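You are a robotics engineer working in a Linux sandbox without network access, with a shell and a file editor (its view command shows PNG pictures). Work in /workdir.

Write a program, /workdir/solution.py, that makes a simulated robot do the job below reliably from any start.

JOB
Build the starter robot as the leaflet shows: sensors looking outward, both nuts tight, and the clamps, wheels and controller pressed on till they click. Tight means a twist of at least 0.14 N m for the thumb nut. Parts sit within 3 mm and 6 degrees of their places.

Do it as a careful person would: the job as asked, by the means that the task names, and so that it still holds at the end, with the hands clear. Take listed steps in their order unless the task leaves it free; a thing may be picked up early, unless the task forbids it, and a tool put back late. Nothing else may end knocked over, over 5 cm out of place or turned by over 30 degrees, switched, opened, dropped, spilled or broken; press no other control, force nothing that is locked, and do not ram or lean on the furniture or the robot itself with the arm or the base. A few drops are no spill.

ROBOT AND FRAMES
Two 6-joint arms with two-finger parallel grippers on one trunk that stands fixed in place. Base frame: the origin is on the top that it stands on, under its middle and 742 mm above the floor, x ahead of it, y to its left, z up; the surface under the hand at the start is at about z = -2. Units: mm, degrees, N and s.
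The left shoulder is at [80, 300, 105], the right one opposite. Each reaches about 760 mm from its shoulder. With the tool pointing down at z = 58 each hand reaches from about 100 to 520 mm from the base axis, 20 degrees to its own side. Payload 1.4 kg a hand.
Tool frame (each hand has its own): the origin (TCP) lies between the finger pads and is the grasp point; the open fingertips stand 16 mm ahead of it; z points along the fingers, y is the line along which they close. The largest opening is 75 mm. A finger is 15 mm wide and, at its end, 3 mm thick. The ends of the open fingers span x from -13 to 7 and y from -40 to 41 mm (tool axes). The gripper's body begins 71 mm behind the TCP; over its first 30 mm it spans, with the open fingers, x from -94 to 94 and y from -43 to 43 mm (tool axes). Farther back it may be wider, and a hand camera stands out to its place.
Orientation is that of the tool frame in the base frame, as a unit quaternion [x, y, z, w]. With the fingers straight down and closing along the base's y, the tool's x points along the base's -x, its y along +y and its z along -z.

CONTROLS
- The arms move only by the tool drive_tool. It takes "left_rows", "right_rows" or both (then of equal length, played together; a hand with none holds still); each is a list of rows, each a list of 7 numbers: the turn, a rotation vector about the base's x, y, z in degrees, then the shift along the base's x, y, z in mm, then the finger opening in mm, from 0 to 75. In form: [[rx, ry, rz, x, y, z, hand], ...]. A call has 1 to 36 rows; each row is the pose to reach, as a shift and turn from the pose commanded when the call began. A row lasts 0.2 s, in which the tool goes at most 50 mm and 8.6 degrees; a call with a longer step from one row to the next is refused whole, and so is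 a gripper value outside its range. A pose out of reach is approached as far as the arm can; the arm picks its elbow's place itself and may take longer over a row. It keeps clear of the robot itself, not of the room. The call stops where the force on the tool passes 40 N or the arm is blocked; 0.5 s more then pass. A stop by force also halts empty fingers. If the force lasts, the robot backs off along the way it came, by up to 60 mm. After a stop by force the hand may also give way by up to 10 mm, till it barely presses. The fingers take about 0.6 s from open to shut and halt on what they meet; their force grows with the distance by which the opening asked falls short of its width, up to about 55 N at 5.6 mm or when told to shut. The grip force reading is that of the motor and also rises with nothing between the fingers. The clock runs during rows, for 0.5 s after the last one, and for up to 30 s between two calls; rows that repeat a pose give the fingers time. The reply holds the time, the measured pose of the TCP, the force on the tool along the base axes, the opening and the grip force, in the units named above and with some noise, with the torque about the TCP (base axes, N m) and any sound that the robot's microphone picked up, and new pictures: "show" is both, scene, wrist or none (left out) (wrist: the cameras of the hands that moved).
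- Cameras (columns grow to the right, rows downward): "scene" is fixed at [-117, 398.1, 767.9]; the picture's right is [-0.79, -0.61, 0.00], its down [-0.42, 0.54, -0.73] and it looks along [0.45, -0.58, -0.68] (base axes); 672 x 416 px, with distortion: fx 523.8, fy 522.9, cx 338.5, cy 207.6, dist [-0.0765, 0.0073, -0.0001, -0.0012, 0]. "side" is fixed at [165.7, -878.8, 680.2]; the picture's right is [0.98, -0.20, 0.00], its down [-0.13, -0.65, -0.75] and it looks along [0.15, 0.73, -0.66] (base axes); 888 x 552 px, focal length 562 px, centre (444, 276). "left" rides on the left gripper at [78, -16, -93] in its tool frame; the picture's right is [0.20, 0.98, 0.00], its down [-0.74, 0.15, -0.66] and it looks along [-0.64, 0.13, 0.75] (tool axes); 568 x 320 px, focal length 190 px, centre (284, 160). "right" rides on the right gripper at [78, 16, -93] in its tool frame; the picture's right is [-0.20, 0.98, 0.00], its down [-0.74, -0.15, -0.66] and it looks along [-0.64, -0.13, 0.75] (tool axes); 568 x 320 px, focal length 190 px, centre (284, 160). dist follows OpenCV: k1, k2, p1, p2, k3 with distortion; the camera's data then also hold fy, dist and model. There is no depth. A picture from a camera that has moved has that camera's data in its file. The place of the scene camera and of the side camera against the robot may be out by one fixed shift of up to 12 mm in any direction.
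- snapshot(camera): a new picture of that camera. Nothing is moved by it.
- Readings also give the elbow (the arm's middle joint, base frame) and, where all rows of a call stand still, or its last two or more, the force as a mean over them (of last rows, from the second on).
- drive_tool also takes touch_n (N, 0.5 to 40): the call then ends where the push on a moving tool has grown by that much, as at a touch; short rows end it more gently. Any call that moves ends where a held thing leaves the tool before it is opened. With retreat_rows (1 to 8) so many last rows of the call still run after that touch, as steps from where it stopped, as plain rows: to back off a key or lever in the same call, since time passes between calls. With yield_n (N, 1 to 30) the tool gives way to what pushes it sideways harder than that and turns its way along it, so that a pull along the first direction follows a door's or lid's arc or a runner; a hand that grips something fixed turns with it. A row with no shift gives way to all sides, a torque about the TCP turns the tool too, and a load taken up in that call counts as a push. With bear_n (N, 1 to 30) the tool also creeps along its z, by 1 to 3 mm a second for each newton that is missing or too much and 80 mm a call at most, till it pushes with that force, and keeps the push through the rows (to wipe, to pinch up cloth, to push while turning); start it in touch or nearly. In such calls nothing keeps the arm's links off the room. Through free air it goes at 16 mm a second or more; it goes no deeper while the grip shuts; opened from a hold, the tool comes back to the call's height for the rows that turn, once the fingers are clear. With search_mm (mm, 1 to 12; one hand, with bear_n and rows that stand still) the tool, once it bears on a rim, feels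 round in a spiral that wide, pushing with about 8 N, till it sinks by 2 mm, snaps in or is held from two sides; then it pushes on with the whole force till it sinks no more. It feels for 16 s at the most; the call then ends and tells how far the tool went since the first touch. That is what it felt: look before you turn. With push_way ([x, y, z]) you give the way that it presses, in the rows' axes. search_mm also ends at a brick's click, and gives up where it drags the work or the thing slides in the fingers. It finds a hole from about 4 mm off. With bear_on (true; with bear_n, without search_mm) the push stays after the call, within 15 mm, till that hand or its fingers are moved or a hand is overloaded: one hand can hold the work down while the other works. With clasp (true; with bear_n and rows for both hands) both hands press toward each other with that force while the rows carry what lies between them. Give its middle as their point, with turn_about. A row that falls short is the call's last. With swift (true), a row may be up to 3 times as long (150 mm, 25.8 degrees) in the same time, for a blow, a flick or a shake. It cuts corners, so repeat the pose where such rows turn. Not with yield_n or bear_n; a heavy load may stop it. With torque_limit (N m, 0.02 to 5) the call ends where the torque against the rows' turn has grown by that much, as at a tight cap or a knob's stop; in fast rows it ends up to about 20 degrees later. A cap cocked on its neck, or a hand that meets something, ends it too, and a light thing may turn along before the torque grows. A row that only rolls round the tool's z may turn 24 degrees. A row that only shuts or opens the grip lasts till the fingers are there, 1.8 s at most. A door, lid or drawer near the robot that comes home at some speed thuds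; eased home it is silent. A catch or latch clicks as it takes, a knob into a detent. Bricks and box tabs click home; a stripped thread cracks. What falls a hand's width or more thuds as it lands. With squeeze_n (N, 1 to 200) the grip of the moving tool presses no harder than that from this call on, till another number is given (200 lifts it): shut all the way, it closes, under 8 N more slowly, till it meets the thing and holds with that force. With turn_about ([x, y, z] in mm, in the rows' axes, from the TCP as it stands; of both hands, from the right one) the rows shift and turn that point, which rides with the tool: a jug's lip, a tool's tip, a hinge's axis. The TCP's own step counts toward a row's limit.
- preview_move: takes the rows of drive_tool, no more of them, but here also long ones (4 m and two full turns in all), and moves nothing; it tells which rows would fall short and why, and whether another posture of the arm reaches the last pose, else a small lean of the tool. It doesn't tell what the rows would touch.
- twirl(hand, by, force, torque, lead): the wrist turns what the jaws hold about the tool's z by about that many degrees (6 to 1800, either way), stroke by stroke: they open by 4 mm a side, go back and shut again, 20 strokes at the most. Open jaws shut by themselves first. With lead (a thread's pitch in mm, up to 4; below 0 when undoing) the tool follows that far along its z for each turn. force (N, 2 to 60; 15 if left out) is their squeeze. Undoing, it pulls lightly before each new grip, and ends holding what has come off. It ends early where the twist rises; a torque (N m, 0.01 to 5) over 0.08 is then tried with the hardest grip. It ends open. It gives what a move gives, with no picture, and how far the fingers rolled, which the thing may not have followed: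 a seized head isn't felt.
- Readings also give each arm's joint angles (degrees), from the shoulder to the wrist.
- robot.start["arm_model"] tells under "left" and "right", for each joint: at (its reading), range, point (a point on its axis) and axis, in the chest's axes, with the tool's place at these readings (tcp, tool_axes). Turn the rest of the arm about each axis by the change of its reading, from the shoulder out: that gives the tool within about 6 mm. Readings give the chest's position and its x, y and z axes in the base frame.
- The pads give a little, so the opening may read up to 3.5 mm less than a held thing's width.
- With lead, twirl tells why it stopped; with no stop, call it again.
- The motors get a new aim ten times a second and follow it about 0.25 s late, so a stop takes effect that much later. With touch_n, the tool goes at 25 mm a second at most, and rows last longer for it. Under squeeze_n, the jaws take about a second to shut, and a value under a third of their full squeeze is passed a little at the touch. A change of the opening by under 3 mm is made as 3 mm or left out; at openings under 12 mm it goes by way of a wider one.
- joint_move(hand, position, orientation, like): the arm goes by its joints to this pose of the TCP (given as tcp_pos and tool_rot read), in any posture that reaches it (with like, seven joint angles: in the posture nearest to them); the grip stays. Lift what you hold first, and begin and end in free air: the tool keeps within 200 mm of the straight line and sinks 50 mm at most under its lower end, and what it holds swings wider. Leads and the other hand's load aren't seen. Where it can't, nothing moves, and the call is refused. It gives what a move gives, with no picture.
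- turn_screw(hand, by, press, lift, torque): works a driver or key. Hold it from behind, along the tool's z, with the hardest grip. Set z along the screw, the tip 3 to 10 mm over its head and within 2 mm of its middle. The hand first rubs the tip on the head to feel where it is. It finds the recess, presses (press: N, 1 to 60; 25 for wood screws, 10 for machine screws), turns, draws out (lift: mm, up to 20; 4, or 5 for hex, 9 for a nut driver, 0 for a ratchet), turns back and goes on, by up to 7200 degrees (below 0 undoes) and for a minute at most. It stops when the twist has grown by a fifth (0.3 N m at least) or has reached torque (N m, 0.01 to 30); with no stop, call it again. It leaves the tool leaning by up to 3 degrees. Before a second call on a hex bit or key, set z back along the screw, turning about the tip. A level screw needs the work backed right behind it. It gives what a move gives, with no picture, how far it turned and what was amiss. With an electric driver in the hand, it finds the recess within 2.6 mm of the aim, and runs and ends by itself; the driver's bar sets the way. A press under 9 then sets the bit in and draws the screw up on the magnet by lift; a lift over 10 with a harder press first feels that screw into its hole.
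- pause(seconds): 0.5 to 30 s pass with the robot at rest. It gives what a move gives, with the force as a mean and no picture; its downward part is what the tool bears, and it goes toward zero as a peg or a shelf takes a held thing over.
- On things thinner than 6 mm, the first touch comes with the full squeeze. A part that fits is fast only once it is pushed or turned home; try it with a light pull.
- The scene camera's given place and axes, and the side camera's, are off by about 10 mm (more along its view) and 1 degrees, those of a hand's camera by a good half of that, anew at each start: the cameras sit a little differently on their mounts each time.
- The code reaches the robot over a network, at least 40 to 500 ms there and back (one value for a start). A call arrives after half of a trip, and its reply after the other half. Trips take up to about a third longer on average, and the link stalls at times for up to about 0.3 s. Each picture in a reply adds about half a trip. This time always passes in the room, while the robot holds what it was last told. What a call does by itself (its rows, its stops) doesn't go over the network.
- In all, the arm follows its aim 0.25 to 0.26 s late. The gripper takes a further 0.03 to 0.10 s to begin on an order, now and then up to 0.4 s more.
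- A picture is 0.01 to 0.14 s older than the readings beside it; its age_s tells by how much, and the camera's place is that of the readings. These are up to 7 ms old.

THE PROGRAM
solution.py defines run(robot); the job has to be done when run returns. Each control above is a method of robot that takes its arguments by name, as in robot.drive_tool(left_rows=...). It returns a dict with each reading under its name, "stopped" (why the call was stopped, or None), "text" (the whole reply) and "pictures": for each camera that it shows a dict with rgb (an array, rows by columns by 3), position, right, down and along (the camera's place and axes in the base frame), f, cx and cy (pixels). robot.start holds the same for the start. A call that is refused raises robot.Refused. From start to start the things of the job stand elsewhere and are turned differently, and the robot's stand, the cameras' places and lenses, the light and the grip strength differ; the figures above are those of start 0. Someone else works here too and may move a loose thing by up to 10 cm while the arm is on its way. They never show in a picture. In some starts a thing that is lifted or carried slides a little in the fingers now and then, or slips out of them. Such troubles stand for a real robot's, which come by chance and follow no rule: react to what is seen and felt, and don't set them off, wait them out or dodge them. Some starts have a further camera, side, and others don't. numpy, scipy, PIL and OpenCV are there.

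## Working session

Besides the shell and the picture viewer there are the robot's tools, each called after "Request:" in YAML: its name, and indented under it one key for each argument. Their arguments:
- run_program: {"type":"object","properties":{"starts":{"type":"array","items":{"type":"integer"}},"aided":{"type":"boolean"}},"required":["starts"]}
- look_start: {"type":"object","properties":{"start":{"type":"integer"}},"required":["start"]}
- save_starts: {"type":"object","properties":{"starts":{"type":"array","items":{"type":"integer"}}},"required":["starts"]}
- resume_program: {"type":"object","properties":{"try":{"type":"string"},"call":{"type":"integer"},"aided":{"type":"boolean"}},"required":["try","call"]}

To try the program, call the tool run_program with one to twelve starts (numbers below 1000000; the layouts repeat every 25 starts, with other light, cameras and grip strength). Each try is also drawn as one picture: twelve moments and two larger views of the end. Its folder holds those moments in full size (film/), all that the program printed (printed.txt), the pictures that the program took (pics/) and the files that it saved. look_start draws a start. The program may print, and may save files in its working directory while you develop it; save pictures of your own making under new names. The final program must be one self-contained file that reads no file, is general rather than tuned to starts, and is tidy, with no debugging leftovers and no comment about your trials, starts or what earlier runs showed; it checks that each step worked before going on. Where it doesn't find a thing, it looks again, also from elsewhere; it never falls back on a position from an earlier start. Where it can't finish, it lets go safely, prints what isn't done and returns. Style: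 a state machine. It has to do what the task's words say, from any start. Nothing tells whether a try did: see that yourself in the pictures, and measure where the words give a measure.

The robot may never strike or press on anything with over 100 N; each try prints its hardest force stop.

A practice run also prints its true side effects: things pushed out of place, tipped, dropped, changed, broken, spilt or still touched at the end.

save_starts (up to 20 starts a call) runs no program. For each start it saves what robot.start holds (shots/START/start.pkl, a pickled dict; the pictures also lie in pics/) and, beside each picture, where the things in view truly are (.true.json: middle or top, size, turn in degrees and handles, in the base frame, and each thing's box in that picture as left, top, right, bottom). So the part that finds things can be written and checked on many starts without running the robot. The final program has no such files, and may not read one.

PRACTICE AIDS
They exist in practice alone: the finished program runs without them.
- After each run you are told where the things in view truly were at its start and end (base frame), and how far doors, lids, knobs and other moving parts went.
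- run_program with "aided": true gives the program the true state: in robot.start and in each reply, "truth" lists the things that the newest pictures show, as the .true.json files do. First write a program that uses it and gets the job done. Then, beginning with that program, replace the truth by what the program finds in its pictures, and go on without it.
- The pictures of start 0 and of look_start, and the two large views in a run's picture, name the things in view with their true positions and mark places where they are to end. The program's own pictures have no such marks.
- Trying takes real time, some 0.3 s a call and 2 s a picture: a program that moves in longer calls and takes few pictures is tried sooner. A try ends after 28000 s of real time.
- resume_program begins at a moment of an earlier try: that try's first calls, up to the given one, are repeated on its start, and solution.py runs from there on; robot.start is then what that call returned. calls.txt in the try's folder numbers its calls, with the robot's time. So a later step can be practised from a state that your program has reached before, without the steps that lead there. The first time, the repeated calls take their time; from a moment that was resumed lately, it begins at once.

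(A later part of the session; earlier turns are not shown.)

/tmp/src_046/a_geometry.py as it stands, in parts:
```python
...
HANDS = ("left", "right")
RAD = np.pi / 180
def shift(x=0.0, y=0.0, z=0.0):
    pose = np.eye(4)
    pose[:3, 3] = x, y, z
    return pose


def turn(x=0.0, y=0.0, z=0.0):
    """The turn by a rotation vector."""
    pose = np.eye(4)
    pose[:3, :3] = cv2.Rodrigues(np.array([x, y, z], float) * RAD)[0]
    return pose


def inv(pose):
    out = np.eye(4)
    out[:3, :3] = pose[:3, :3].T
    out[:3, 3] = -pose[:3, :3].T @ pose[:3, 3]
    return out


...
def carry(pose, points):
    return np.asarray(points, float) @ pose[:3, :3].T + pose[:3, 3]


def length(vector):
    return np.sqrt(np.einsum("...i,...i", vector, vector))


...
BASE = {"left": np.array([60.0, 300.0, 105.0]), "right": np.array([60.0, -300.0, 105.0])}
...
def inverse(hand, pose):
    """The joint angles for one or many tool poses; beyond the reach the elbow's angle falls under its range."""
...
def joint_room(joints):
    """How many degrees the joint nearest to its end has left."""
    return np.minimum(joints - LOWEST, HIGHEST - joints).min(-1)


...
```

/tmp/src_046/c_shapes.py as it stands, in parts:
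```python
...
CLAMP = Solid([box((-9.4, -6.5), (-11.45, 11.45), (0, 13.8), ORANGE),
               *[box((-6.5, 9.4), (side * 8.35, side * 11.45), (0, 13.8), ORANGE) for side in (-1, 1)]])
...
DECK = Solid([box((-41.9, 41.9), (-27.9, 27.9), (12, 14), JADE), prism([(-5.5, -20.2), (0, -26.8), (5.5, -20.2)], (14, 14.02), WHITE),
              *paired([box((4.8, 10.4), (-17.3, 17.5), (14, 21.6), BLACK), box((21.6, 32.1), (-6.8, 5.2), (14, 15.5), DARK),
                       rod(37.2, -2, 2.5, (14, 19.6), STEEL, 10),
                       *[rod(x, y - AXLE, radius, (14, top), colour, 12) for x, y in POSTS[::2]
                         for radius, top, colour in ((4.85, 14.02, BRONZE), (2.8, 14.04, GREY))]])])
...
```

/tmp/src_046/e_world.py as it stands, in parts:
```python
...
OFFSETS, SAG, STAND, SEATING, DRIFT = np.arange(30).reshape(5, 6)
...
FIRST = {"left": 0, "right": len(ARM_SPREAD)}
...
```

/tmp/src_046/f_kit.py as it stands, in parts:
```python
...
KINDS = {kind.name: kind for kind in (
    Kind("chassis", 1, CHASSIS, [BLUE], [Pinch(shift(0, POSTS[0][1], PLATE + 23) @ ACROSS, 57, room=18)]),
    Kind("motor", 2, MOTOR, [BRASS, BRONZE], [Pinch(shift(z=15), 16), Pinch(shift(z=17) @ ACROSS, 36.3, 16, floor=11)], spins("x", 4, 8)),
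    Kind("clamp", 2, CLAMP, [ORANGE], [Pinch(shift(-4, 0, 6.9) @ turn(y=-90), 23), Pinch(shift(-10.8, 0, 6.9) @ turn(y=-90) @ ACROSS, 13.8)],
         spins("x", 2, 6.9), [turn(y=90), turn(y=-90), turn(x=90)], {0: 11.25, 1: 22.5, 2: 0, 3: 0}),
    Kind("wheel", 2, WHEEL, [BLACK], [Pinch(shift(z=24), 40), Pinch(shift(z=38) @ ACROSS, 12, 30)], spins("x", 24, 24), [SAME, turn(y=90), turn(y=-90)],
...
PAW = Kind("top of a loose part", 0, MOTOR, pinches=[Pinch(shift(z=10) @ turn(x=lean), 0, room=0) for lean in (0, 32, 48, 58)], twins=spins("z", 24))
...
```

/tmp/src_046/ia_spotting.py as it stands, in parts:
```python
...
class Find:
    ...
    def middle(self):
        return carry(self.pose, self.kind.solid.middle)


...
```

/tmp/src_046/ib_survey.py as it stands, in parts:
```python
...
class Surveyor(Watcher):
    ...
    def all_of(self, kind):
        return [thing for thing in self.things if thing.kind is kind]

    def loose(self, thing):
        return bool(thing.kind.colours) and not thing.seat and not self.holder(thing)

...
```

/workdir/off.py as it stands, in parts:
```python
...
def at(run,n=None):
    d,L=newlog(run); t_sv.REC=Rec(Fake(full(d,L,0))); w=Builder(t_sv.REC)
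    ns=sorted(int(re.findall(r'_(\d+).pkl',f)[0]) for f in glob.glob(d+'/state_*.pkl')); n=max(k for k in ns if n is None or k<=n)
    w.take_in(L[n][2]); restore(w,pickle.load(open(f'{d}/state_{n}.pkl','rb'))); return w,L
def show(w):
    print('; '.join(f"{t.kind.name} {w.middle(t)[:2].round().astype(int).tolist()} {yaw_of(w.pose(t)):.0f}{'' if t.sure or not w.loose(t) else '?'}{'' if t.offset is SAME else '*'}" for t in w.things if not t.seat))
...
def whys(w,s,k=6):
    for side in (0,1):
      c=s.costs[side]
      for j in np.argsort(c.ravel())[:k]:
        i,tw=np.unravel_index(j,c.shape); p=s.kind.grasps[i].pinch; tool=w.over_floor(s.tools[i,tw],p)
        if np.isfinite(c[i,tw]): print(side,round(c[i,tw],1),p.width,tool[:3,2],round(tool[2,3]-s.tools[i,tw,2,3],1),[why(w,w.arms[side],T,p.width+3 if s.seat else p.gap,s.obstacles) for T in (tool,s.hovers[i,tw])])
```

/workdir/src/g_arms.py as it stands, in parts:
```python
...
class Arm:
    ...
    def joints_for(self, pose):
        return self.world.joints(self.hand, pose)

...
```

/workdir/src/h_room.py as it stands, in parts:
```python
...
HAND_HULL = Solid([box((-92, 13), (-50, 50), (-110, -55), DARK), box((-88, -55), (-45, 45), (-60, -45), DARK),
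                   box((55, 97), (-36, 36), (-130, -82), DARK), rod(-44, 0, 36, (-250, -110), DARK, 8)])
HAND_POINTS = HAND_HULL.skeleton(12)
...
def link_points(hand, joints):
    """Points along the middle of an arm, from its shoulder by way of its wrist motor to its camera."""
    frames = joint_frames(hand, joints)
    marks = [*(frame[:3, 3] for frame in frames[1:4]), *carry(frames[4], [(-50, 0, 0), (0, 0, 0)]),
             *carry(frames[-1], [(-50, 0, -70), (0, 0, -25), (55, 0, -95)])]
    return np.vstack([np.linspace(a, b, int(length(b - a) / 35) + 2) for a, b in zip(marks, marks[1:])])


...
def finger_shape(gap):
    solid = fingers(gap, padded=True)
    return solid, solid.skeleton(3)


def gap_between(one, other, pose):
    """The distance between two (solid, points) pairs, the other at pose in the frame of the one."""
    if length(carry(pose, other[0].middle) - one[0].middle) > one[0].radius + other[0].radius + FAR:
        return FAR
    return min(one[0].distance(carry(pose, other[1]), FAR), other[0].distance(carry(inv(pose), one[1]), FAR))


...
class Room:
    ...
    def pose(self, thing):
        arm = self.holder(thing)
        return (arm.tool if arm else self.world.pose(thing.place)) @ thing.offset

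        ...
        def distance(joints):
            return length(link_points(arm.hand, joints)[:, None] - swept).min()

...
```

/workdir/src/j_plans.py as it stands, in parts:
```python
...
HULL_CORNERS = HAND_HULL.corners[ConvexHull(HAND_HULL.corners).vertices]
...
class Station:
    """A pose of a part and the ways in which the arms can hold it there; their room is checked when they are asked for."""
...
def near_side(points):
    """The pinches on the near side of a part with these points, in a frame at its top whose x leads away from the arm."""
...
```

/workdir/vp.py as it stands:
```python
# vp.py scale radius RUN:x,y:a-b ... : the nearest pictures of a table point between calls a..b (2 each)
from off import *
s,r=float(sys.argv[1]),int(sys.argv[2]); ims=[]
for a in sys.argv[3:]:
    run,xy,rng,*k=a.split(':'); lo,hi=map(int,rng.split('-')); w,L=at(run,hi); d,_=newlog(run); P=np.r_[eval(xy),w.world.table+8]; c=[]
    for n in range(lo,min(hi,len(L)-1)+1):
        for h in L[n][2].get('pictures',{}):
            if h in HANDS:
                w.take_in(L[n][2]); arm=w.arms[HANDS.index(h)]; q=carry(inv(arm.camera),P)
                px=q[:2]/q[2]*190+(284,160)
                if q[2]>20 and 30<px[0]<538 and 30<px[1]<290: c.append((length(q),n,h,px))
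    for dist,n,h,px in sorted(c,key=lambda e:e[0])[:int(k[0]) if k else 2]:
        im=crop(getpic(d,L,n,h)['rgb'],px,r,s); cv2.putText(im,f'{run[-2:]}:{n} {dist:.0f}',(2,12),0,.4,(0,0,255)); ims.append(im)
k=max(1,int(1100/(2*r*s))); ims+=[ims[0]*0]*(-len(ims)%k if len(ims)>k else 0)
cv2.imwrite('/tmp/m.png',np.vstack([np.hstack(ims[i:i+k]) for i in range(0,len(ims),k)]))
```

View /tmp/m.png

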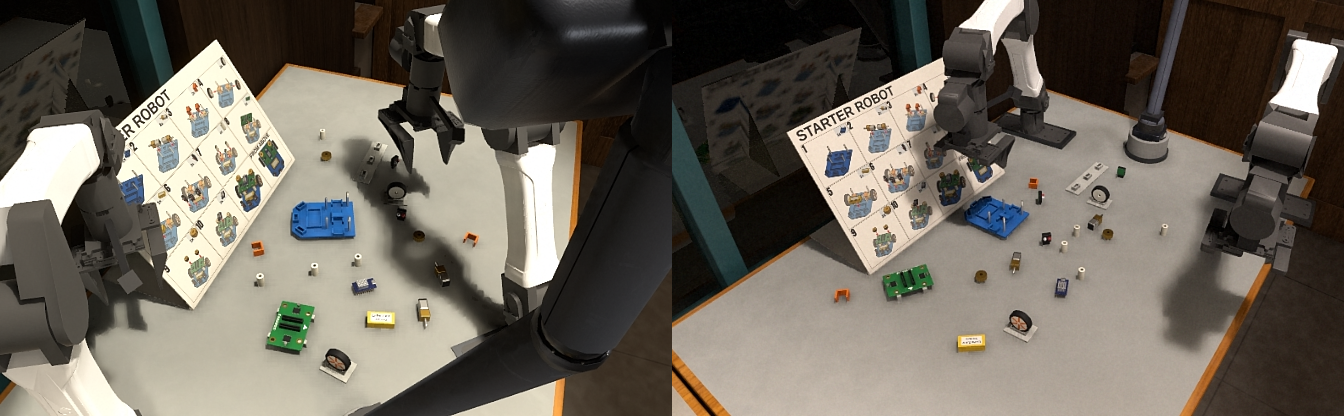

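```bash
cd /workdir && sed -n 92,161p src/a_geometry.py; grep -n "def fingers" -B8 -A22 src/c_shapes.py; for s in 14 49; do grep -n "TROUBLE" runs/046_start$s/dbg.txt | cut -c1-120 | head -4; done; cat > t_dr.py <<'EOF'
from off import *
run,kind=sys.argv[1:3]; w,L=at(run,int(sys.argv[3]) if len(sys.argv)>3 else None); show(w); w.setbacks=w.drags=0
thing=max([t for t in w.all_of(KINDS[kind]) if w.loose(t)],key=lambda t:min(length(w.middle(t)-BASE[h]) for h in HANDS))
points, obstacles = carry(w.pose(thing), thing.kind.skeleton), w.obstacles(thing)
tops = points[points[:, 2] > points[:, 2].max() - 1]
for arm, slant in itertools.product(w.arms, (0, -12, 12, -25, 25)):
    x, y, _ = w.middle(thing) - BASE[arm.hand]
    top = shift(*w.middle(thing)[:2], tops[:, 2].max()) @ turn(z=np.arctan2(y, x) / RAD + slant)
    s=Station(w, near_side(carry(inv(top), points)), top, obstacles); print(arm.hand,slant,round(np.hypot(x,y)),[int(np.isfinite(c).sum()) for c in s.costs]); whys(w,s,3)
s=Station(w, PAW, shift(*tops[length(tops - tops.mean(0)).argmin()]), obstacles); print('paw'); whys(w,s,3)
EOF
python3 t_dr.py 046_start14 sensor; python3 t_dr.py 046_start49 clamp
```

```text
SAME = np.eye(4)
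DOWN = turn(y=180)

# ------------------------------------------------------------------ arm kinematics

BASE = {"left": np.array([60.0, 300.0, 105.0]), "right": np.array([60.0, -300.0, 105.0])}
LINKS = ((0, 0, 0), (20, 0, 0), (0, 0, 264), (-60, 0, 245), (0, 0, 74.05), (0, 0, 0))
AXES = (2, 1, 1, 1, 0, 2)
FLANGE = np.array([44.0, 0.0, 166.3])
LOWEST = np.array([-148.0, -88, 14, -88, -88, -118])
HIGHEST = np.array([148.0, 118, 158, 88, 88, 118])


def joint_frames(hand, joints):
    """The frames of the six joints and of the tool."""
    pose, frames = shift(*BASE[hand]), []
    for link, axis, angle in zip(LINKS, AXES, joints):
        pose = pose @ shift(*link) @ turn(*(np.eye(3)[axis] * angle))
        frames.append(pose)
    return frames + [pose @ shift(*FLANGE)]


def forward(hand, joints):
    return joint_frames(hand, joints)[-1]


def inverse(hand, pose):
    """The joint angles for one or many tool poses; beyond the reach the elbow's angle falls under its range."""
    x, y, z = np.moveaxis(pose[..., :3, 3] - pose[..., :3, :3] @ FLANGE - BASE[hand], -1, 0)
    swing = np.arctan2(y, x)
    cos, sin = np.cos(swing)[..., None], np.sin(swing)[..., None]
    ahead, aside = cos * pose[..., 0, :3] + sin * pose[..., 1, :3], cos * pose[..., 1, :3] - sin * pose[..., 0, :3]
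    pitch = np.arctan2(ahead[..., 2], pose[..., 2, 2]) % (2 * np.pi)
    side = -np.arcsin(np.clip(aside[..., 2], -1, 1))
    roll = np.arctan2(aside[..., 0], aside[..., 1])
    out = np.hypot(x, y) - LINKS[1][0] - LINKS[4][2] * np.sin(pitch)
    up = z - LINKS[4][2] * np.cos(pitch)
    upper, fore = LINKS[2][2], np.hypot(LINKS[3][0], LINKS[3][2])
    cosine = (out ** 2 + up ** 2 - upper ** 2 - fore ** 2) / (2 * upper * fore)
    bend = np.arccos(np.clip(cosine, -1, 1))
    shoulder = np.arctan2(out, up) - np.arctan2(fore * np.sin(bend), upper + fore * np.cos(bend))
    elbow = bend - np.arctan2(LINKS[3][0], LINKS[3][2]) - np.maximum(cosine - 1, 0)
    return np.stack([swing, shoulder, elbow, pitch - shoulder - elbow, side, roll], -1) / RAD


def gravity_torques(frames):
    """Roughly what the arm's weight puts on each joint, in N m."""
    masses = ((1, 1.3, (frames[1][:3, 3] + frames[2][:3, 3]) / 2), (2, 1.0, (frames[2][:3, 3] + frames[3][:3, 3]) / 2),
              (3, 0.8, frames[4][:3, 3]), (5, 0.8, carry(frames[5], (10, 0, 70))))
    torques = np.zeros(6)
    for index, (frame, axis) in enumerate(zip(frames, AXES)):
        moment = sum(mass * (place - frame[:3, 3]) for link, mass, place in masses if link >= index)
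        torques[index] = 0.00981 * (moment[0] * frame[1, axis] - moment[1] * frame[0, axis])
    return torques


def joint_room(joints):
    """How many degrees the joint nearest to its end has left."""
    return np.minimum(joints - LOWEST, HIGHEST - joints).min(-1)


def postures_between(hand, start, goal, pace):
    """Postures evenly spaced in the joints, so that the tool goes about pace mm from one to the next."""
    poses = [forward(hand, joints) for joints in np.linspace(start, goal, 7)]
    steps = np.array([to_step(inv(a) @ b) for a, b in zip(poses, poses[1:])])
    count = int(6 * max(length(steps[:, 3:]).max(), 5.8 * length(steps[:, :3]).max()) / pace) + 1
    return list(np.linspace(start, goal, count + 1)[1:])


55-
56-MOUNTS = {"left": to_pose([-34.2, -28.0, 74.85, 78.2, -15.5, -92.3]), "right": to_pose([-29.45, -36.05, 96.8, 78.8, 15.9, -93.4])}
57-FINGER_RINGS = np.array([[(front, inner, z), (front - 0.04 * (outer - inner), outer, z), (back, outer, z), (back, inner, z)]
58-                         for z, front, back, inner, outer in ((16, 6.15, -5.05, -0.1, 2.85), (-10.9, 6.58, -30.07, 0.85, 7.4),
59-                                                              (-53.1, 7.18, -69.32, 4.1, 24.9), (-60.9, 7.29, -76.57, 4.7, 24.85))])
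60-FINGER_PADDING = np.dstack([np.outer((-1.6, -8, -8, -8), (0, 0, 1, 1)), np.outer((0, 2.2, 0, 0), (0, 1, 1, 0)), np.zeros((4, 4))])
61-
62-
63:def fingers(gap, padded=False):
64-    rings = FINGER_RINGS + padded * FINGER_PADDING
65-    finger = placed(shift(y=gap / 2), [(rings[index:index + 2], DARK) for index in range(3)])
66-    return Solid(finger + placed(np.diag([1.0, -1, 1, 1]), finger))
67-
68-
69-def housing(hand, gap):
70-    side = 1 if hand == "left" else -1
71-    return Solid([box((-88, -6), (-48, 48), (-100, -63), DARK),
72-                  box((-18, 13), (side * (gap / 2 + 29), side * (gap / 2 - 30)), (-75, -55), DARK)])
73-
74-
6:40 TROUBLE Lost('the motor is not where it was') [('take', 2528), ('pick', 2029), ('straddle', 2020), ('watch', 2010)]
124:417 TROUBLE Unhandy('no hand can take the sensor') [('choose', 2745), ('choose', 2506), ('plan', 1983)]
125:417 TROUBLE Trouble('the sensor is out of reach') [('draw_near', 2562), ('plan_drag', 1947)]
126:419 TROUBLE Unhandy('no hand can take the sensor') [('choose', 2745), ('choose', 2506), ('plan', 1983)]
38:149 TROUBLE Unhandy('no hand can take the clamp') [('choose', 2745), ('choose', 2506), ('plan', 1983)]
39:149 TROUBLE Trouble('the clamp is out of reach') [('draw_near', 2562), ('plan_drag', 1947)]
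40:149 TROUBLE Unhandy('no hand can take the clamp') [('choose', 2745), ('choose', 2506), ('plan', 1983)]
41:149 TROUBLE Trouble('the clamp is out of reach') [('draw_near', 2562), ('plan_drag', 1947)]
leaflet [540, 100] -41; chassis [439, -101] 158; spacer [314, -119] 3; spacer [324, -40] -2; strip [567, -259] 138; controller [261, -108] 175; nut [616, -174] 24; deck [230, 35] -35; spacer [337, 55] 5; nut [325, -249] 2; sensor [726, -71] -46; spacer [690, -194] 0; wheel stand [442, -259] -28; wheel stand [138, -10] 128
left 0 763 [0, 0]
left -12 763 [0, 0]
left 12 763 [0, 0]
left -25 763 [0, 0]
left 25 763 [0, 0]
right 0 705 [0, 4]
1 83.1 21.70556114301985 [ 0.8  0.3 -0.6] 0.0 [(0.9, [('leaflet', -33.1)]), (22.0, [('leaflet', -21.1)])]
1 186.6 21.70556114301985 [ 0.7  0.3 -0.6] 0.0 [(0.4, [('leaflet', -33.3)]), (22.0, [('leaflet', -21.0)])]
1 192.1 21.70556114301985 [ 0.8  0.3 -0.6] 0.0 [(0.9, [('leaflet', -31.9)]), (22.0, [('leaflet', -20.6)])]
right -12 705 [0, 1]
1 207.6 22.00045119202872 [ 0.8  0.1 -0.6] 0.0 [(0.9, [('leaflet', -42.7)]), (22.0, [('leaflet', -29.0)])]
right 12 705 [0, 1]
1 231.6 20.462033917222925 [ 0.7  0.4 -0.6] 0.0 [(0.9, [('leaflet', -23.1), ('nut', -10.5)]), (22.0, [('leaflet', -10.6)])]
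right -25 705 [0, 0]
right 25 705 [0, 0]
paw
1 5.8 0 [ 0.6  0.4 -0.7] 0.0 [(22.0, [('leaflet', -55.3)]), (22.0, [('leaflet', -17.2)])]
1 5.8 0 [ 0.7  0.2 -0.7] 0.0 [(22.0, [('leaflet', -45.4)]), (22.0, [('leaflet', -8.5)])]
1 6.0 0 [ 0.7  0.2 -0.7] 0.0 [(22.0, [('leaflet', -69.0)]), (22.0, [('leaflet', -31.5)])]
leaflet [472, -367] 176; spacer [435, -10] -8; sensor [134, -11] -83; spacer [379, -10] 2; nut [352, 47] -14; sensor [322, -126] -149; sensor [436, -49] 132; nut [584, -107] 0; strip [184, -75] 174; chassis [422, -185] -3; spacer [484, 50] 1; battery [718, -35] 125; controller [529, 34] 110; clamp [754, -299] 38; deck [668, -217] 144; spacer [284, 143] -1; wheel [253, -14] 179; wheel [647, 17] -1
left 0 916 [0, 0]
left -12 916 [0, 0]
left 12 916 [0, 0]
left -25 916 [0, 0]
left 25 916 [0, 0]
right 0 694 [0, 0]
right -12 694 [0, 0]
right 12 694 [0, 0]
right -25 694 [0, 0]
right 25 694 [0, 0]
paw
1 4.8 0 [ 0.6 -0.1 -0.8] 0.0 [(11.5, [('leaflet', -31.3), ('deck', -4.6)]), (22.0, [('leaflet', -30.4)])]
1 5.8 0 [ 0.7  0.2 -0.7] 0.0 [(17.7, [('leaflet', -56.2), ('deck', 2.6)]), (22.0, [('leaflet', -56.3)])]
1 5.8 0 [ 0.7 -0.  -0.7] 0.0 [(17.7, [('leaflet', -67.0), ('deck', 1.2)]), (22.0, [('leaflet', -66.4)])]
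```

```bash
cd /workdir && grep -n "LEAFLET" src/c_shapes.py src/ia_leaflet.py; grep -n "def restore" -A16 dev/aid.py; grep -n "def save" -A12 dev/aid.py; grep -n leaflet runs/046_start14/dbg.txt runs/046_start49/dbg.txt | head; cat src/ia_leaflet.py
```

```text
src/c_shapes.py:52:LEAFLET = Solid([(np.array([[(x, 0, 0), (x, 190, 0), (x, 152, 264)] for x in (-214, 214)], float), CREAM)])
52:def restore(w,s):
53-    w.world.state,w.world.cov,w.unseen,w.upset=s['state'],s['cov'],s['unseen'],{KINDS[k] for k in s['upset']}
54-    w.things=[]
55-    for k,p,o,r,se,b,l,h,known,arm,*more in s['things']:
56-        t=Thing(KINDS[k],p,o if r is None else KINDS[k].rests[r],None if se is None else SEATS[se],b,l,h,*more)
57-        if known: w.things.append(t)
58-        if t.seat: w.fitted.append(t)
59-        if t.seat and h: t.offset=t.seat.pose
60-        if arm is not None: w.arms[arm].held=t
61-    w.leaflet=w.all_of(KINDS['leaflet'])[0]; w.views*=6
62-    for a,v in zip(w.arms,s['arms']):
63-        a.mount,a.command,a.opening,a.first_hold,g=v; a.samples*=6
64-        if a.held: a.grasp=a.held.kind.grasps[g]
65-STATES=[]
66-def resume(w):
67-    if STATES: restore(w,min(STATES,key=lambda s:sum(np.abs(v[1]-a.joints).sum() if v[1] is not None else 5 for v,a in zip(s['arms'],w.arms))))
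68-    return bool(STATES)
50:def save(w):
51-    pickle.dump(snapshot(w),open(f'state_{N()}.pkl','wb')); note(world=(w.world.state,None,[(t.kind.name,t.place,t.offset) for t in w.things]))
52-def restore(w,s):
53-    w.world.state,w.world.cov,w.unseen,w.upset=s['state'],s['cov'],s['unseen'],{KINDS[k] for k in s['upset']}
54-    w.things=[]
55-    for k,p,o,r,se,b,l,h,known,arm,*more in s['things']:
56-        t=Thing(KINDS[k],p,o if r is None else KINDS[k].rests[r],None if se is None else SEATS[se],b,l,h,*more)
57-        if known: w.things.append(t)
58-        if t.seat: w.fitted.append(t)
59-        if t.seat and h: t.offset=t.seat.pose
60-        if arm is not None: w.arms[arm].held=t
61-    w.leaflet=w.all_of(KINDS['leaflet'])[0]; w.views*=6
62-    for a,v in zip(w.arms,s['arms']):
runs/046_start14/dbg.txt:1:6 leaflet [477.2  27.8] -42 169
runs/046_start14/dbg.txt:2:11 leaflet [476.9  33.5] -42 259
runs/046_start14/dbg.txt:3:20 leaflet [473.9  36.2] -42 507
runs/046_start14/dbg.txt:4:39 leaflet [477.3  27.9] -41 518
runs/046_start49/dbg.txt:1:8 leaflet [ 469.5 -271.4] 173 91
runs/046_start49/dbg.txt:2:14 leaflet [ 478.2 -272.7] 176 327
runs/046_start49/dbg.txt:3:19 leaflet [ 474.2 -272.4] 176 379
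runs/046_start49/dbg.txt:4:45 leaflet [ 478.2 -272.7] 176 573
# ------------------------------------------------------------------ finding the leaflet, which the arms have to keep clear of


def leaflet_ink(across, up):
    """How dark the print is at points of the sheet: its title and its twelve drawings."""
    ink = 0.25 * (np.abs(across + 80) < 113) * (np.abs(up - 286) < 11)
    for index, (y, x) in enumerate(itertools.product((215, 126, 46), (-150, -50, 50, 150))):
        radius, darkness = {0: (30, 0.75), 10: (37, 0.7), 11: (35, 0.7)}.get(index, (30, 0.36))
        ink = ink + darkness * np.clip((radius - np.hypot(across - x, up - y)) / 16 + 0.5, 0, 1)
    return ink


def leaflet_likeness(picture, camera, frames, backs, alongs):
    """How well the picture shows the leaflet's print, for each frame and each shift back from it and along it."""
    across, up = np.meshgrid(np.arange(alongs[0] - 250, alongs[-1] + 250, 10.0), np.arange(5, 300, 10.0))
    on_sheet = across.ravel() - alongs[:, None]
    inks, sheets = leaflet_ink(on_sheet, up.ravel()).T.astype(np.float32), (np.abs(on_sheet.T) < 210).astype(np.float32)
    red = cv2.GaussianBlur(picture.rgb[..., 0], None, 1.5)

    def likeness(frame):
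        view = inv(camera) @ frame
        points = carry(view @ turn(x=60), np.dstack([across, up, 0 * up])) + backs[:, None, None, None] * view[:3, 1]
        strips = cv2.remap(red, np.vstack(picture.project(points)).astype(np.float32), None, cv2.INTER_LINEAR)
        paper = cv2.morphologyEx(strips, cv2.MORPH_CLOSE, np.ones((1, 11)))
        dark, lit = (values.reshape(len(backs), -1) for values in (1 - strips / (paper + 0.01), np.clip(3 * paper - 0.9, 0, 1)))
        count, darks, ink = lit @ sheets + 1, lit * dark @ sheets, lit @ inks
        shared = np.maximum(lit * dark @ inks - darks * ink / count, 0)
        fit = shared ** 2 / (lit * dark ** 2 @ sheets - darks ** 2 / count + 1) / (lit @ inks ** 2 - ink ** 2 / count + 1)
        return count * fit ** 2 * (carry(turn(x=-60), inv(view)[:3, 3])[2] + 0.87 * backs > 40)[:, None]

    return np.array([likeness(frame) for frame in frames])


def find_leaflet(views, near=None):
    """The leaflet's pose on the table, from (picture, camera) pairs; anywhere, or near a pose."""
    if near is None:
        frames, backs, alongs = [turn(z=yaw) for yaw in range(-210, 31, 4)], np.arange(0, 750, 12.0), np.arange(-720, 721, 12.0)
    else:
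        frames, backs, alongs = [near @ turn(z=yaw) for yaw in range(-10, 11)], np.arange(-60, 61, 4.0), np.arange(-60, 61, 4.0)
    scores = sum(leaflet_likeness(picture, camera, frames, backs, alongs) for picture, camera in views)
    frame, back, along = np.unravel_index(scores.argmax(), scores.shape)
    return frames[frame] @ shift(alongs[along], backs[back]), scores.max()
```

```bash
cd /workdir && cat > t_dr2.py <<'EOF'
from off import *
def terms(w,arm,tool,gap,obs):
    out={}; back=inv(tool); hand=(HAND_HULL,HAND_POINTS); tips=finger_shape(gap); hull=carry(tool,HAND_POINTS)
    q=arm.joints_for(tool); out['joint']=joint_room(q); out['table']=hull[:,2].min()-w.world.table
    out['other']=99
    for kind,pose in obs:
        shape=(kind.solid,kind.skeleton)
        if kind.name=='leaflet':
            out['Ltips']=gap_between(tips,shape,back@pose); out['Lhand']=gap_between(hand,shape,back@pose)
            links=link_points(arm.hand,inverse(arm.hand,tool))[7:-8]; dd=[kind.solid.distance(carry(inv(pose),[p]),99) for p in links]; out['Llink']=min(dd)-38; out['_i']=100+np.argmin(dd)
        else: out['other']=min(out['other'],gap_between(tips,shape,back@pose)+5,gap_between(hand,shape,back@pose)+3)
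    return out
if __name__=='__main__':
  for a in sys.argv[1:]:
    run,kind=a.split(':'); w,L=at(run); w.setbacks=w.drags=0
    thing=max([t for t in w.all_of(KINDS[kind]) if w.loose(t)],key=lambda t:min(length(w.middle(t)-BASE[h]) for h in HANDS))
    points, obs = carry(w.pose(thing), thing.kind.skeleton), w.obstacles(thing)
    tops = points[points[:, 2] > points[:, 2].max() - 1]; top=tops[length(tops - tops.mean(0)).argmin()]
    print(a,top,w.world.table)
    R=Rotation.random(60000,random_state=0).as_matrix(); R=R[R[:,2,2]<-0.2]; T=np.tile(np.eye(4),(len(R),1,1)); T[:,:3,:3]=R; T[:,:3,3]=top+(0,0,3)-16*R[:,:,2]
    for arm in w.arms:
        q=inverse(arm.hand,T)-w.world.state[FIRST[arm.hand]+OFFSETS]; h=(T[:,2,:3]@HULL_CORNERS.T).min(-1)+T[:,2,3]-w.world.table
        ok=(joint_room(q)>1)&(h>0); print(arm.hand,ok.sum()); res=[]
        for t in T[ok][:500]:
            o=terms(w,arm,t,0,obs); res.append((min(o['Ltips'],o['Lhand'],o['Llink'],o['other']+5),t,o))
        for v,t,o in sorted(res,key=lambda r:-r[0])[:4]: print(round(v,1),t[:3,2],t[:3,0],arm.joints_for(t).round(),{k:round(x) for k,x in o.items()})
EOF
time python3 t_dr2.py 046_start14:sensor 046_start49:clamp 046_start49:battery
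```

```text
046_start14:sensor [730.8 -66.7  27.4] -0.5949124177821616
left 96
-50.4 [ 0.7 -0.6 -0.4] [ 0.4  0.8 -0.3] [-30.  79.  27.   6.   7.  70.] {'joint': 13, 'table': 6, 'other': 36, 'Ltips': -40, 'Lhand': -50, 'Llink': -28, '_i': 120}
-51.1 [ 0.7 -0.6 -0.4] [ 0.5  0.8 -0.3] [-30.  83.  18.  14.   8.  76.] {'joint': 4, 'table': 15, 'other': 36, 'Ltips': -41, 'Lhand': -51, 'Llink': -28, '_i': 120}
-51.6 [ 0.7 -0.6 -0.4] [ 0.5  0.8 -0.3] [-30.  78.  31.   3.   8.  75.] {'joint': 17, 'table': 10, 'other': 36, 'Ltips': -39, 'Lhand': -52, 'Llink': -30, '_i': 120}
-52.4 [ 0.8 -0.5 -0.3] [0.6 0.8 0.1] [-31.  75.  43. -10.   4.  94.] {'joint': 24, 'table': 2, 'other': 36, 'Ltips': -39, 'Lhand': -52, 'Llink': -34, '_i': 120}
right 575
16.3 [ 0.6  0.7 -0.4] [-0.8  0.6 -0.1] [  9.  76.  35.   6. -34.  68.] {'joint': 21, 'table': 11, 'other': 11, 'Ltips': 27, 'Lhand': 18, 'Llink': 46, '_i': 119}
13.5 [ 0.6  0.6 -0.5] [-0.7  0.8  0. ] [ 10.  73.  34.  16. -25.  77.] {'joint': 20, 'table': 22, 'other': 14, 'Ltips': 22, 'Lhand': 13, 'Llink': 36, '_i': 120}
12.1 [ 0.7  0.6 -0.4] [-0.7  0.7 -0.2] [ 10.  69.  47.  -0. -27.  68.] {'joint': 33, 'table': 13, 'other': 15, 'Ltips': 21, 'Lhand': 12, 'Llink': 35, '_i': 120}
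11.4 [ 0.7  0.6 -0.5] [-0.7  0.7 -0.2] [ 10.  71.  39.  10. -25.  67.] {'joint': 25, 'table': 19, 'other': 22, 'Ltips': 21, 'Lhand': 11, 'Llink': 34, '_i': 120}
046_start49:clamp [ 748.8 -302.8    4.5] -9.344113466515392
left 0
right 486
-9.0 [ 0.5 -0.7 -0.5] [ 0.6  0.7 -0.4] [  9.  73.  35.  31.  51. 111.] {'joint': 7, 'table': 2, 'other': -1, 'Ltips': 2, 'Lhand': -9, 'Llink': 34, '_i': 120}
-12.8 [ 0.7 -0.2 -0.6] [-0.5  0.4 -0.7] [ 1. 73. 25. 33. 14. 30.] {'joint': 11, 'table': 2, 'other': 3, 'Ltips': 7, 'Lhand': -13, 'Llink': 17, '_i': 120}
-14.1 [ 0.7 -0.2 -0.6] [-0.5  0.4 -0.7] [ 1. 71. 30. 30. 13. 28.] {'joint': 16, 'table': 1, 'other': 1, 'Ltips': 6, 'Lhand': -14, 'Llink': 17, '_i': 120}
-14.5 [ 0.7 -0.2 -0.7] [-0.5  0.6 -0.7] [-0. 73. 25. 35. 10. 39.] {'joint': 11, 'table': 6, 'other': 7, 'Ltips': 5, 'Lhand': -15, 'Llink': 6, '_i': 120}
046_start49:battery [711.3 -40.1   5.7] -9.344113466515392
left 140
11.3 [ 0.8 -0.3 -0.5] [ 0.2  0.9 -0.3] [-34.  74.  39.   4.  -8.  70.] {'joint': 25, 'table': 6, 'other': 6, 'Ltips': 33, 'Lhand': 33, 'Llink': 61, '_i': 100}
10.3 [ 0.8 -0.4 -0.5] [ 0.2  0.9 -0.3] [-33.  72.  42.   1.  -7.  67.] {'joint': 28, 'table': 1, 'other': 5, 'Ltips': 33, 'Lhand': 33, 'Llink': 61, '_i': 100}
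9.9 [ 0.8 -0.4 -0.5] [ 0.2  0.9 -0.4] [-32.  75.  32.  12.  -2.  65.] {'joint': 18, 'table': 5, 'other': 5, 'Ltips': 33, 'Lhand': 33, 'Llink': 61, '_i': 100}
8.0 [ 0.8 -0.2 -0.5] [0.3 0.9 0.1] [-35.  86.  13.  24. -14.  88.] {'joint': -1, 'table': 7, 'other': 3, 'Ltips': 33, 'Lhand': 33, 'Llink': 61, '_i': 100}
right 401
33.0 [ 0.7  0.3 -0.7] [-0.6  0.8 -0.2] [16. 69. 38. 23. -6. 72.] {'joint': 24, 'table': 25, 'other': 31, 'Ltips': 33, 'Lhand': 33, 'Llink': 61, '_i': 100}
33.0 [ 0.8  0.2 -0.6] [-0.5  0.8 -0.4] [19. 64. 49. 15.  4. 70.] {'joint': 35, 'table': 19, 'other': 30, 'Ltips': 33, 'Lhand': 33, 'Llink': 61, '_i': 100}
33.0 [ 0.8  0.2 -0.6] [-0.5  0.8 -0.4] [20. 64. 50. 14.  7. 70.] {'joint': 36, 'table': 16, 'other': 29, 'Ltips': 33, 'Lhand': 33, 'Llink': 61, '_i': 100}
33.0 [ 0.4  0.6 -0.7] [ 0.7 -0.7 -0.2] [  17.   72.   30.   36.  -29. -101.] {'joint': 16, 'table': 27, 'other': 35, 'Ltips': 33, 'Lhand': 33, 'Llink': 61, '_i': 100}
real	0m7.256s
user	0m7.662s
sys	0m0.096s
```

```bash
cd /workdir && grep -H "dragged" runs/04*/dbg.txt runs/03*/dbg.txt 2>/dev/null | cut -c1-150 | head -50; cat exp/far.py
```

```text
runs/043_start13/dbg.txt:385  dragged [22.  0.  0.] [ 18.2  -0.3 -11.1]
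runs/043_start13/dbg.txt:401  dragged [22.  0.  0.] [ 16.7  -1.  -11. ]
runs/043_start13/dbg.txt:416  dragged [22.  0.  0.] [10.   1.1 -0.4]
runs/043_start13/dbg.txt:427  dragged [22.  0.  0.] [12.4 -1.  -1.1]
runs/043_start37/dbg.txt:953  dragged [-42.   0.   0.] [-42.9  -2.5 -15.2]
runs/043_start37/dbg.txt:966  dragged [-40.6 -10.9   0. ] [-47.4  -4.  -18.6]
runs/043_start37/dbg.txt:991  dragged [-40.6 -10.9   0. ] [-39.9  -5.  -14.5]
runs/043_start37/dbg.txt:1004  dragged [-42.   0.   0.] [-42.2  -2.6 -17.7]
runs/044_start37/dbg.txt:33  dragged 0.0 [-42.   0.   0.] [-46.9  -0.7 -17.5]
runs/044_start37/dbg.txt:58  dragged 21.5 [-82.1 -22.    0. ] [-81.6 -21.7  -2.1]
runs/044_start37/dbg.txt:150  dragged 14.8 [ -0. -42.   0.] [  0.3 -40.2  -2.6]
runs/044_start5/dbg.txt:121  dragged 47.9 [-5.7 21.3  0. ] [-6.3 20.2 -1.7]
runs/044_start9/dbg.txt:79  dragged 0.0 [-36.4  21.    0. ] [-33.   18.4  -7.4]
runs/044_start9/dbg.txt:93  dragged 0.0 [-29.7 -29.7   0. ] [-22.5 -20.2 -11.3]
runs/044_start9/dbg.txt:106  dragged 22.1 [-73.6  42.5   0. ] [-78.3  42.2   0.6]
runs/045_start15/dbg.txt:494  dragged 30.8 [85.  0.  0.] [84.9  0.1 -1.5]
runs/045_start15/dbg.txt:509  dragged 26.0 [-82.1  22.    0. ] [-83.   21.8   0.4]
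runs/045_start15/dbg.txt:524  dragged 25.8 [-5.7 21.3  0. ] [-4.3 20.3  3.1]
runs/046_start25/dbg.txt:1424  dragged 42.1 [-42.5 -73.6   0. ] [-40.  -72.8   2. ]
runs/046_start29/dbg.txt:539  dragged 10.9 [-42.5  73.6   0. ] [-46.3  69.2  -1.6]
class Far(Builder):
    near=(); f=True
    def all_of(s,kind): return [t for t in super().all_of(kind) if not (s.f and t in s.near)]
    def plain(s,fn,*a):
        s.f=False
        try: return fn(*a)
        finally: s.f=True
    def scan(s,*a): return s.plain(super().scan,*a)
    def deliver(s):
        if s.putting.station.seat:
            log('WOULD FIT',s.part.kind.name); s.put_aside(); return None
        return super().deliver()
    def finish(s): log('GAVE UP')
def main(robot):
    w=Far(robot); w.orient(); ALL=list(SEATS)
    r=lambda t:min(length(w.middle(t)[:2]-BASE[h][:2]) for h in HANDS)
    far=[t for t in sorted(w.things,key=r) if t.kind.pinches and r(t)>660]
    tips=[] if far else [next(t for t in sorted(w.things,key=lambda t:abs(r(t)-350)) if t.kind.name==k) for k in TIP[int(robot.start['left_tcp_pos'][0]*10)%len(TIP)]]
    for t in far+tips:
        if N()>330: break
        log('TARGET',t.kind.name,round(r(t))); w.near=(); w.near=[o for o in w.all_of(t.kind) if o is not t]
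        SEATS[:]=[s for s in ALL if s.kind is t.kind]; w.setbacks=w.drags=0
        if t in tips:
            try:
                st=w.stance_at(t.kind,w.pose(t),t); w.pick(t,st); put=w.plan_rest(st.arm)
                w.travel(st.arm,st.arm.joints_for(shift(z=60)@put.station.pose@put.twin@inv(t.offset)@turn(y=-30)))
                st.arm.held=None; st.arm.grip(60); st.arm.held=t; st.arm.grip(0)
            except Trouble as e: w.trouble=e; log('DROPPED',repr(e)); w.build(w.recover); continue
        w.build(w.choose)
TIP=[('sensor','spacer','nut'),('wheel','battery','clamp'),('controller','motor','sensor')]
```

```bash
cd /workdir && cat > t_dr3.py <<'EOF'
from t_dr2 import *
run,kind=sys.argv[1].split(':'); w,L=at(run); w.setbacks=w.drags=0
thing=max([t for t in w.all_of(KINDS[kind]) if w.loose(t)],key=lambda t:min(length(w.middle(t)-BASE[h]) for h in HANDS))
deck=w.all_of(KINDS['deck'])[0]; print(carry(inv(w.pose(w.leaflet)),[w.middle(thing),w.middle(deck)]),DECK.corners.min(0),DECK.corners.max(0))
arm=w.arms[1]
for name,obs in (('all',w.obstacles(thing)),('stand',w.obstacles(thing,deck)+[(KINDS['deck stand'],w.pose(deck))]),('none',w.obstacles(thing,deck))):
  for ang in (0,-45,-90):
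    top=w.middle(thing)+carry(turn(z=ang),(22,0,0)); top[2]=w.world.table+8
    R=Rotation.random(200000,random_state=0).as_matrix(); R=R[R[:,2,2]<-0.2]; T=np.tile(np.eye(4),(len(R),1,1)); T[:,:3,:3]=R; T[:,:3,3]=top-16*R[:,:,2]
    q=inverse(arm.hand,T)-w.world.state[FIRST[arm.hand]+OFFSETS]; h=(T[:,2,:3]@HULL_CORNERS.T).min(-1)+T[:,2,3]-w.world.table
    ok=(joint_room(q)>1)&(h>0)&(R[:,1,2]<0); res=[]
    for t in T[ok][:900]:
        o=terms(w,arm,t,0,obs); res.append((min(o['Ltips'],o['Lhand'],o['Llink'],o['other']+5),t,o))
    for v,t,o in sorted(res,key=lambda r:-r[0])[:1]: print(name,ang,ok.sum(),round(v,1),t[:3,2],t[:3,0],arm.joints_for(t).round(),{k:round(x) for k,x in o.items()})
EOF
time python3 t_dr3.py 046_start49:clamp; python3 vp.py 1.6 110 046_start49:730,-290:1-150:3
```

```text
[[-276.8    6.7    6.9]
 [-185.   -69.1   16.8]] [-41.9 -27.9  12. ] [41.9 27.9 21.6]
all 0 212 -20.1 [ 0.6 -0.6 -0.5] [ 0.6  0.8 -0.1] [  7.  72.  41.  18.  41. 116.] {'joint': 2, 'table': 0, 'other': -8, 'Ltips': -9, 'Lhand': -20, 'Llink': 14, '_i': 120}
all -45 269 -20.0 [ 0.7 -0.  -0.7] [ 0.3 -0.9  0.3] [   2.   73.   33.   32.    2. -111.] {'joint': 7, 'table': 0, 'other': -4, 'Ltips': 6, 'Lhand': -20, 'Llink': 17, '_i': 120}
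all -90 449 -20.5 [ 0.6 -0.1 -0.8] [ 0.3 -0.9  0.4] [   4.   76.   25.   42.   10. -111.] {'joint': 7, 'table': 1, 'other': -1, 'Ltips': 0, 'Lhand': -21, 'Llink': 24, '_i': 120}
stand 0 212 -20.1 [ 0.6 -0.6 -0.5] [ 0.6  0.8 -0.1] [  7.  72.  41.  18.  41. 116.] {'joint': 2, 'table': 0, 'other': -2, 'Ltips': -9, 'Lhand': -20, 'Llink': 14, '_i': 120}
stand -45 269 -20.0 [ 0.7 -0.  -0.7] [ 0.3 -0.9  0.3] [   2.   73.   33.   32.    2. -111.] {'joint': 7, 'table': 0, 'other': -3, 'Ltips': 6, 'Lhand': -20, 'Llink': 17, '_i': 120}
stand -90 449 -20.5 [ 0.6 -0.1 -0.8] [ 0.3 -0.9  0.4] [   4.   76.   25.   42.   10. -111.] {'joint': 7, 'table': 1, 'other': -3, 'Ltips': 0, 'Lhand': -21, 'Llink': 24, '_i': 120}
none 0 212 -20.1 [ 0.6 -0.6 -0.5] [ 0.6  0.8 -0.1] [  7.  72.  41.  18.  41. 116.] {'joint': 2, 'table': 0, 'other': 36, 'Ltips': -9, 'Lhand': -20, 'Llink': 14, '_i': 120}
none -45 269 -20.0 [ 0.7 -0.  -0.7] [ 0.3 -0.9  0.3] [   2.   73.   33.   32.    2. -111.] {'joint': 7, 'table': 0, 'other': 36, 'Ltips': 6, 'Lhand': -20, 'Llink': 17, '_i': 120}
none -90 449 -20.5 [ 0.6 -0.1 -0.8] [ 0.3 -0.9  0.4] [   4.   76.   25.   42.   10. -111.] {'joint': 7, 'table': 1, 'other': 36, 'Ltips': 0, 'Lhand': -21, 'Llink': 24, '_i': 120}
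real	0m6.076s
user	0m7.071s
sys	0m0.108s
```

View /tmp/m.png

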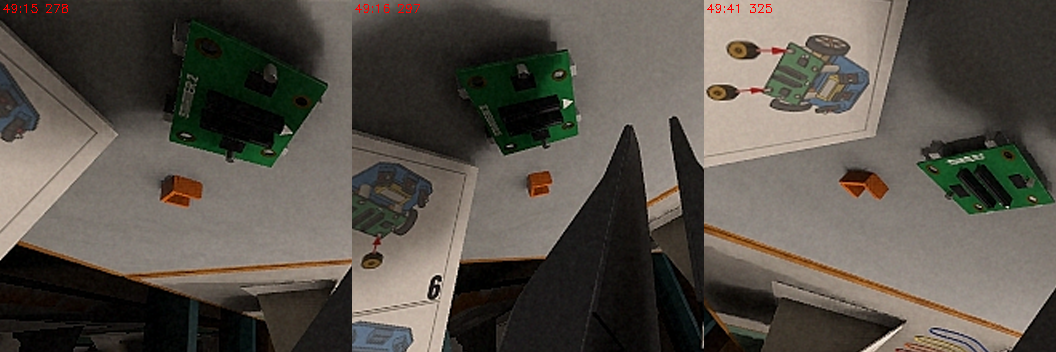

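```bash
cd /workdir && cat > t_dr3.py <<'EOF'
from t_dr2 import *
from scipy.optimize import minimize
run,kind=sys.argv[1].split(':'); w,L=at(run); w.setbacks=w.drags=0
thing=max([t for t in w.all_of(KINDS[kind]) if w.loose(t)],key=lambda t:min(length(w.middle(t)-BASE[h]) for h in HANDS))
arm=w.arms[1]; obs=w.obstacles(thing); Li=inv(w.pose(w.leaflet))
R0=Rotation.random(400000,random_state=0).as_matrix(); R0=R0[(R0[:,2,2]<0)&(R0[:,0,2]>0.2)]
print(carry(w.pose(thing),CLAMP.corners)[:,:2].round()[::2].tolist())
for gap,side in ((0,0),(74,1),(74,-1)):
  for ang,dist in ((0,0),(0,20),(-45,18),(-90,18),(-120,18)):
    top=w.middle(thing)+carry(turn(z=ang),(dist,0,0)); top[2]=w.world.table+8; R=R0
    T=np.tile(np.eye(4),(len(R),1,1)); T[:,:3,:3]=R; T[:,:3,3]=top-16*R[:,:,2]-side*(gap/2+1)*R[:,:,1]
    q=inverse(arm.hand,T)-w.world.state[FIRST[arm.hand]+OFFSETS]; h=(T[:,2,:3]@np.vstack([HULL_CORNERS,finger_shape(gap)[0].corners]).T).min(-1)+T[:,2,3]-w.world.table
    ok=(joint_room(q)>1)&(h>0); T=T[ok]; res=[]
    P=(Li@T)[:,:3,:3]@HULL_CORNERS.T+(Li@T)[:,:3,3:]; pre=np.maximum(-0.866*P[:,1]+0.5*P[:,2],-214-P[:,0]).min(1)
    for t in T[np.argsort(-pre)][:400]:
        o=terms(w,arm,t,gap,obs); res.append((min(o['Ltips'],o['Lhand'],o['Llink'],o['other']+5),t,o))
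    for v,t,o in sorted(res,key=lambda r:-r[0])[:1]+sorted(res,key=lambda r:-min(r[2]['Lhand'],r[2]['Ltips']))[:1]: print(side,ang,dist,ok.sum(),round(v,1),t[:3,2],t[:3,0],arm.joints_for(t).round()[2:],[(k[:3],round(x)) for k,x in o.items()][:5])
EOF
time python3 t_dr3.py 046_start49:clamp
```

```text
[[754.0, -314.0], [742.0, -294.0], [754.0, -314.0], [742.0, -294.0], [754.0, -309.0], [768.0, -302.0], [754.0, -309.0], [768.0, -302.0], [744.0, -296.0], [754.0, -284.0], [744.0, -296.0], [754.0, -284.0]]
0 0 0 1824 -12.6 [ 0.6 -0.1 -0.8] [ 0.3 -0.9  0.3] [  21.   45.    9. -111.] [('joi', 7), ('tab', 4), ('oth', -4), ('Lti', 8), ('Lha', -13)]
0 0 0 1824 -12.6 [ 0.6 -0.1 -0.8] [ 0.3 -0.9  0.3] [  21.   45.    9. -111.] [('joi', 7), ('tab', 4), ('oth', -4), ('Lti', 8), ('Lha', -13)]
0 0 20 1007 -12.7 [ 0.7 -0.  -0.7] [ 0.3 -0.9  0.3] [  24.   37.    3. -110.] [('joi', 8), ('tab', 0), ('oth', -4), ('Lti', 12), ('Lha', -13)]
0 0 20 1007 -12.7 [ 0.7 -0.  -0.7] [ 0.3 -0.9  0.3] [  24.   37.    3. -110.] [('joi', 8), ('tab', 0), ('oth', -4), ('Lti', 12), ('Lha', -13)]
0 -45 18 1266 -17.3 [ 0.6 -0.  -0.8] [ 0.4 -0.9  0.3] [  26.   38.    4. -114.] [('joi', 4), ('tab', 1), ('oth', -2), ('Lti', 6), ('Lha', -17)]
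0 -45 18 1266 -17.3 [ 0.6 -0.  -0.8] [ 0.4 -0.9  0.3] [  26.   38.    4. -114.] [('joi', 4), ('tab', 1), ('oth', -2), ('Lti', 6), ('Lha', -17)]
0 -90 18 1831 -19.3 [ 0.6 -0.1 -0.8] [ 0.3 -0.9  0.3] [  25.   43.    8. -113.] [('joi', 5), ('tab', 4), ('oth', 1), ('Lti', 0), ('Lha', -19)]
0 -90 18 1831 -19.3 [ 0.6 -0.1 -0.8] [ 0.3 -0.9  0.3] [  25.   43.    8. -113.] [('joi', 5), ('tab', 4), ('oth', 1), ('Lti', 0), ('Lha', -19)]
0 -120 18 2340 -19.3 [ 0.7 -0.3 -0.7] [-0.3  0.7 -0.6] [26. 36. 20. 55.] [('joi', 12), ('tab', 0), ('oth', -3), ('Lti', -2), ('Lha', -19)]
0 -120 18 2340 -19.3 [ 0.7 -0.3 -0.7] [-0.3  0.7 -0.6] [26. 36. 20. 55.] [('joi', 12), ('tab', 0), ('oth', -3), ('Lti', -2), ('Lha', -19)]
1 0 0 2252 -0.3 [ 0.7 -0.1 -0.7] [ 0.3 -0.9  0.4] [  31.   29.   11. -112.] [('joi', 6), ('tab', 9), ('oth', -2), ('Lti', 3), ('Lha', 0)]
1 0 0 2252 -2.6 [ 0.7 -0.2 -0.6] [ 0.2 -0.9  0.5] [  25.   30.   19. -110.] [('joi', 8), ('tab', 0), ('oth', -8), ('Lti', 6), ('Lha', 6)]
1 0 20 1478 3.8 [ 0.8  0.  -0.6] [ 0.4 -0.8  0.4] [  32.   24.    3. -117.] [('joi', 1), ('tab', 8), ('oth', -1), ('Lti', 7), ('Lha', 4)]
1 0 20 1478 3.2 [ 0.7 -0.  -0.7] [ 0.3 -0.8  0.4] [  22.   31.    5. -116.] [('joi', 2), ('tab', 8), ('oth', -2), ('Lti', 8), ('Lha', 6)]
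1 -45 18 1757 -2.3 [ 0.8 -0.1 -0.7] [ 0.3 -0.9  0.4] [  31.   25.    9. -115.] [('joi', 3), ('tab', 5), ('oth', -2), ('Lti', 1), ('Lha', -2)]
1 -45 18 1757 -2.3 [ 0.8 -0.1 -0.7] [ 0.3 -0.9  0.4] [  31.   25.    9. -115.] [('joi', 3), ('tab', 5), ('oth', -2), ('Lti', 1), ('Lha', -2)]
1 -90 18 2256 -3.8 [ 0.7 -0.1 -0.7] [ 0.3 -0.8  0.4] [  22.   37.   11. -116.] [('joi', 2), ('tab', 8), ('oth', 0), ('Lti', -4), ('Lha', 0)]
1 -90 18 2256 -3.8 [ 0.7 -0.1 -0.7] [ 0.3 -0.8  0.4] [  22.   37.   11. -116.] [('joi', 2), ('tab', 8), ('oth', 0), ('Lti', -4), ('Lha', 0)]
1 -120 18 2683 -4.0 [ 0.7 -0.2 -0.7] [ 0.3 -0.8  0.5] [  21.   38.   17. -112.] [('joi', 6), ('tab', 6), ('oth', -3), ('Lti', -4), ('Lha', 2)]
1 -120 18 2683 -4.0 [ 0.7 -0.2 -0.7] [ 0.3 -0.8  0.5] [  21.   38.   17. -112.] [('joi', 6), ('tab', 6), ('oth', -3), ('Lti', -4), ('Lha', 2)]
-1 0 0 2157 2.8 [ 0.5 -0.8 -0.3] [ 0.7  0.6 -0.3] [ 31.  15.  63. 104.] [('joi', 14), ('tab', 2), ('oth', 2), ('Lti', 3), ('Lha', 8)]
-1 0 0 2157 2.8 [ 0.5 -0.8 -0.3] [ 0.7  0.6 -0.3] [ 31.  15.  63. 104.] [('joi', 14), ('tab', 2), ('oth', 2), ('Lti', 3), ('Lha', 8)]
-1 0 20 1427 0.9 [ 0.6 -0.8 -0.2] [ 0.8  0.6 -0.2] [ 25.  12.  63. 109.] [('joi', 9), ('tab', 11), ('oth', 6), ('Lti', 2), ('Lha', 1)]
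-1 0 20 1427 0.9 [ 0.6 -0.8 -0.2] [ 0.8  0.6 -0.2] [ 25.  12.  63. 109.] [('joi', 9), ('tab', 11), ('oth', 6), ('Lti', 2), ('Lha', 1)]
-1 -45 18 1682 -2.6 [ 0.8 -0.2 -0.5] [-0.2  0.8 -0.6] [28. 21. 15. 54.] [('joi', 14), ('tab', 1), ('oth', -8), ('Lti', 1), ('Lha', -2)]
-1 -45 18 1682 -2.6 [ 0.8 -0.2 -0.5] [-0.2  0.8 -0.6] [28. 21. 15. 54.] [('joi', 14), ('tab', 1), ('oth', -8), ('Lti', 1), ('Lha', -2)]
-1 -90 18 2151 -4.5 [ 0.8 -0.3 -0.6] [-0.2  0.7 -0.7] [26. 26. 20. 54.] [('joi', 12), ('tab', 0), ('oth', -7), ('Lti', -5), ('Lha', -2)]
-1 -90 18 2151 -4.5 [ 0.8 -0.3 -0.6] [-0.2  0.7 -0.7] [26. 26. 20. 54.] [('joi', 12), ('tab', 0), ('oth', -7), ('Lti', -5), ('Lha', -2)]
-1 -120 18 2549 -5.2 [ 0.7 -0.3 -0.6] [-0.3  0.7 -0.7] [22. 31. 19. 49.] [('joi', 8), ('tab', 1), ('oth', -5), ('Lti', -5), ('Lha', 5)]
-1 -120 18 2549 -5.2 [ 0.7 -0.3 -0.6] [-0.3  0.7 -0.7] [22. 31. 19. 49.] [('joi', 8), ('tab', 1), ('oth', -5), ('Lti', -5), ('Lha', 5)]
real	0m11.143s
user	0m12.651s
sys	0m0.260s
```

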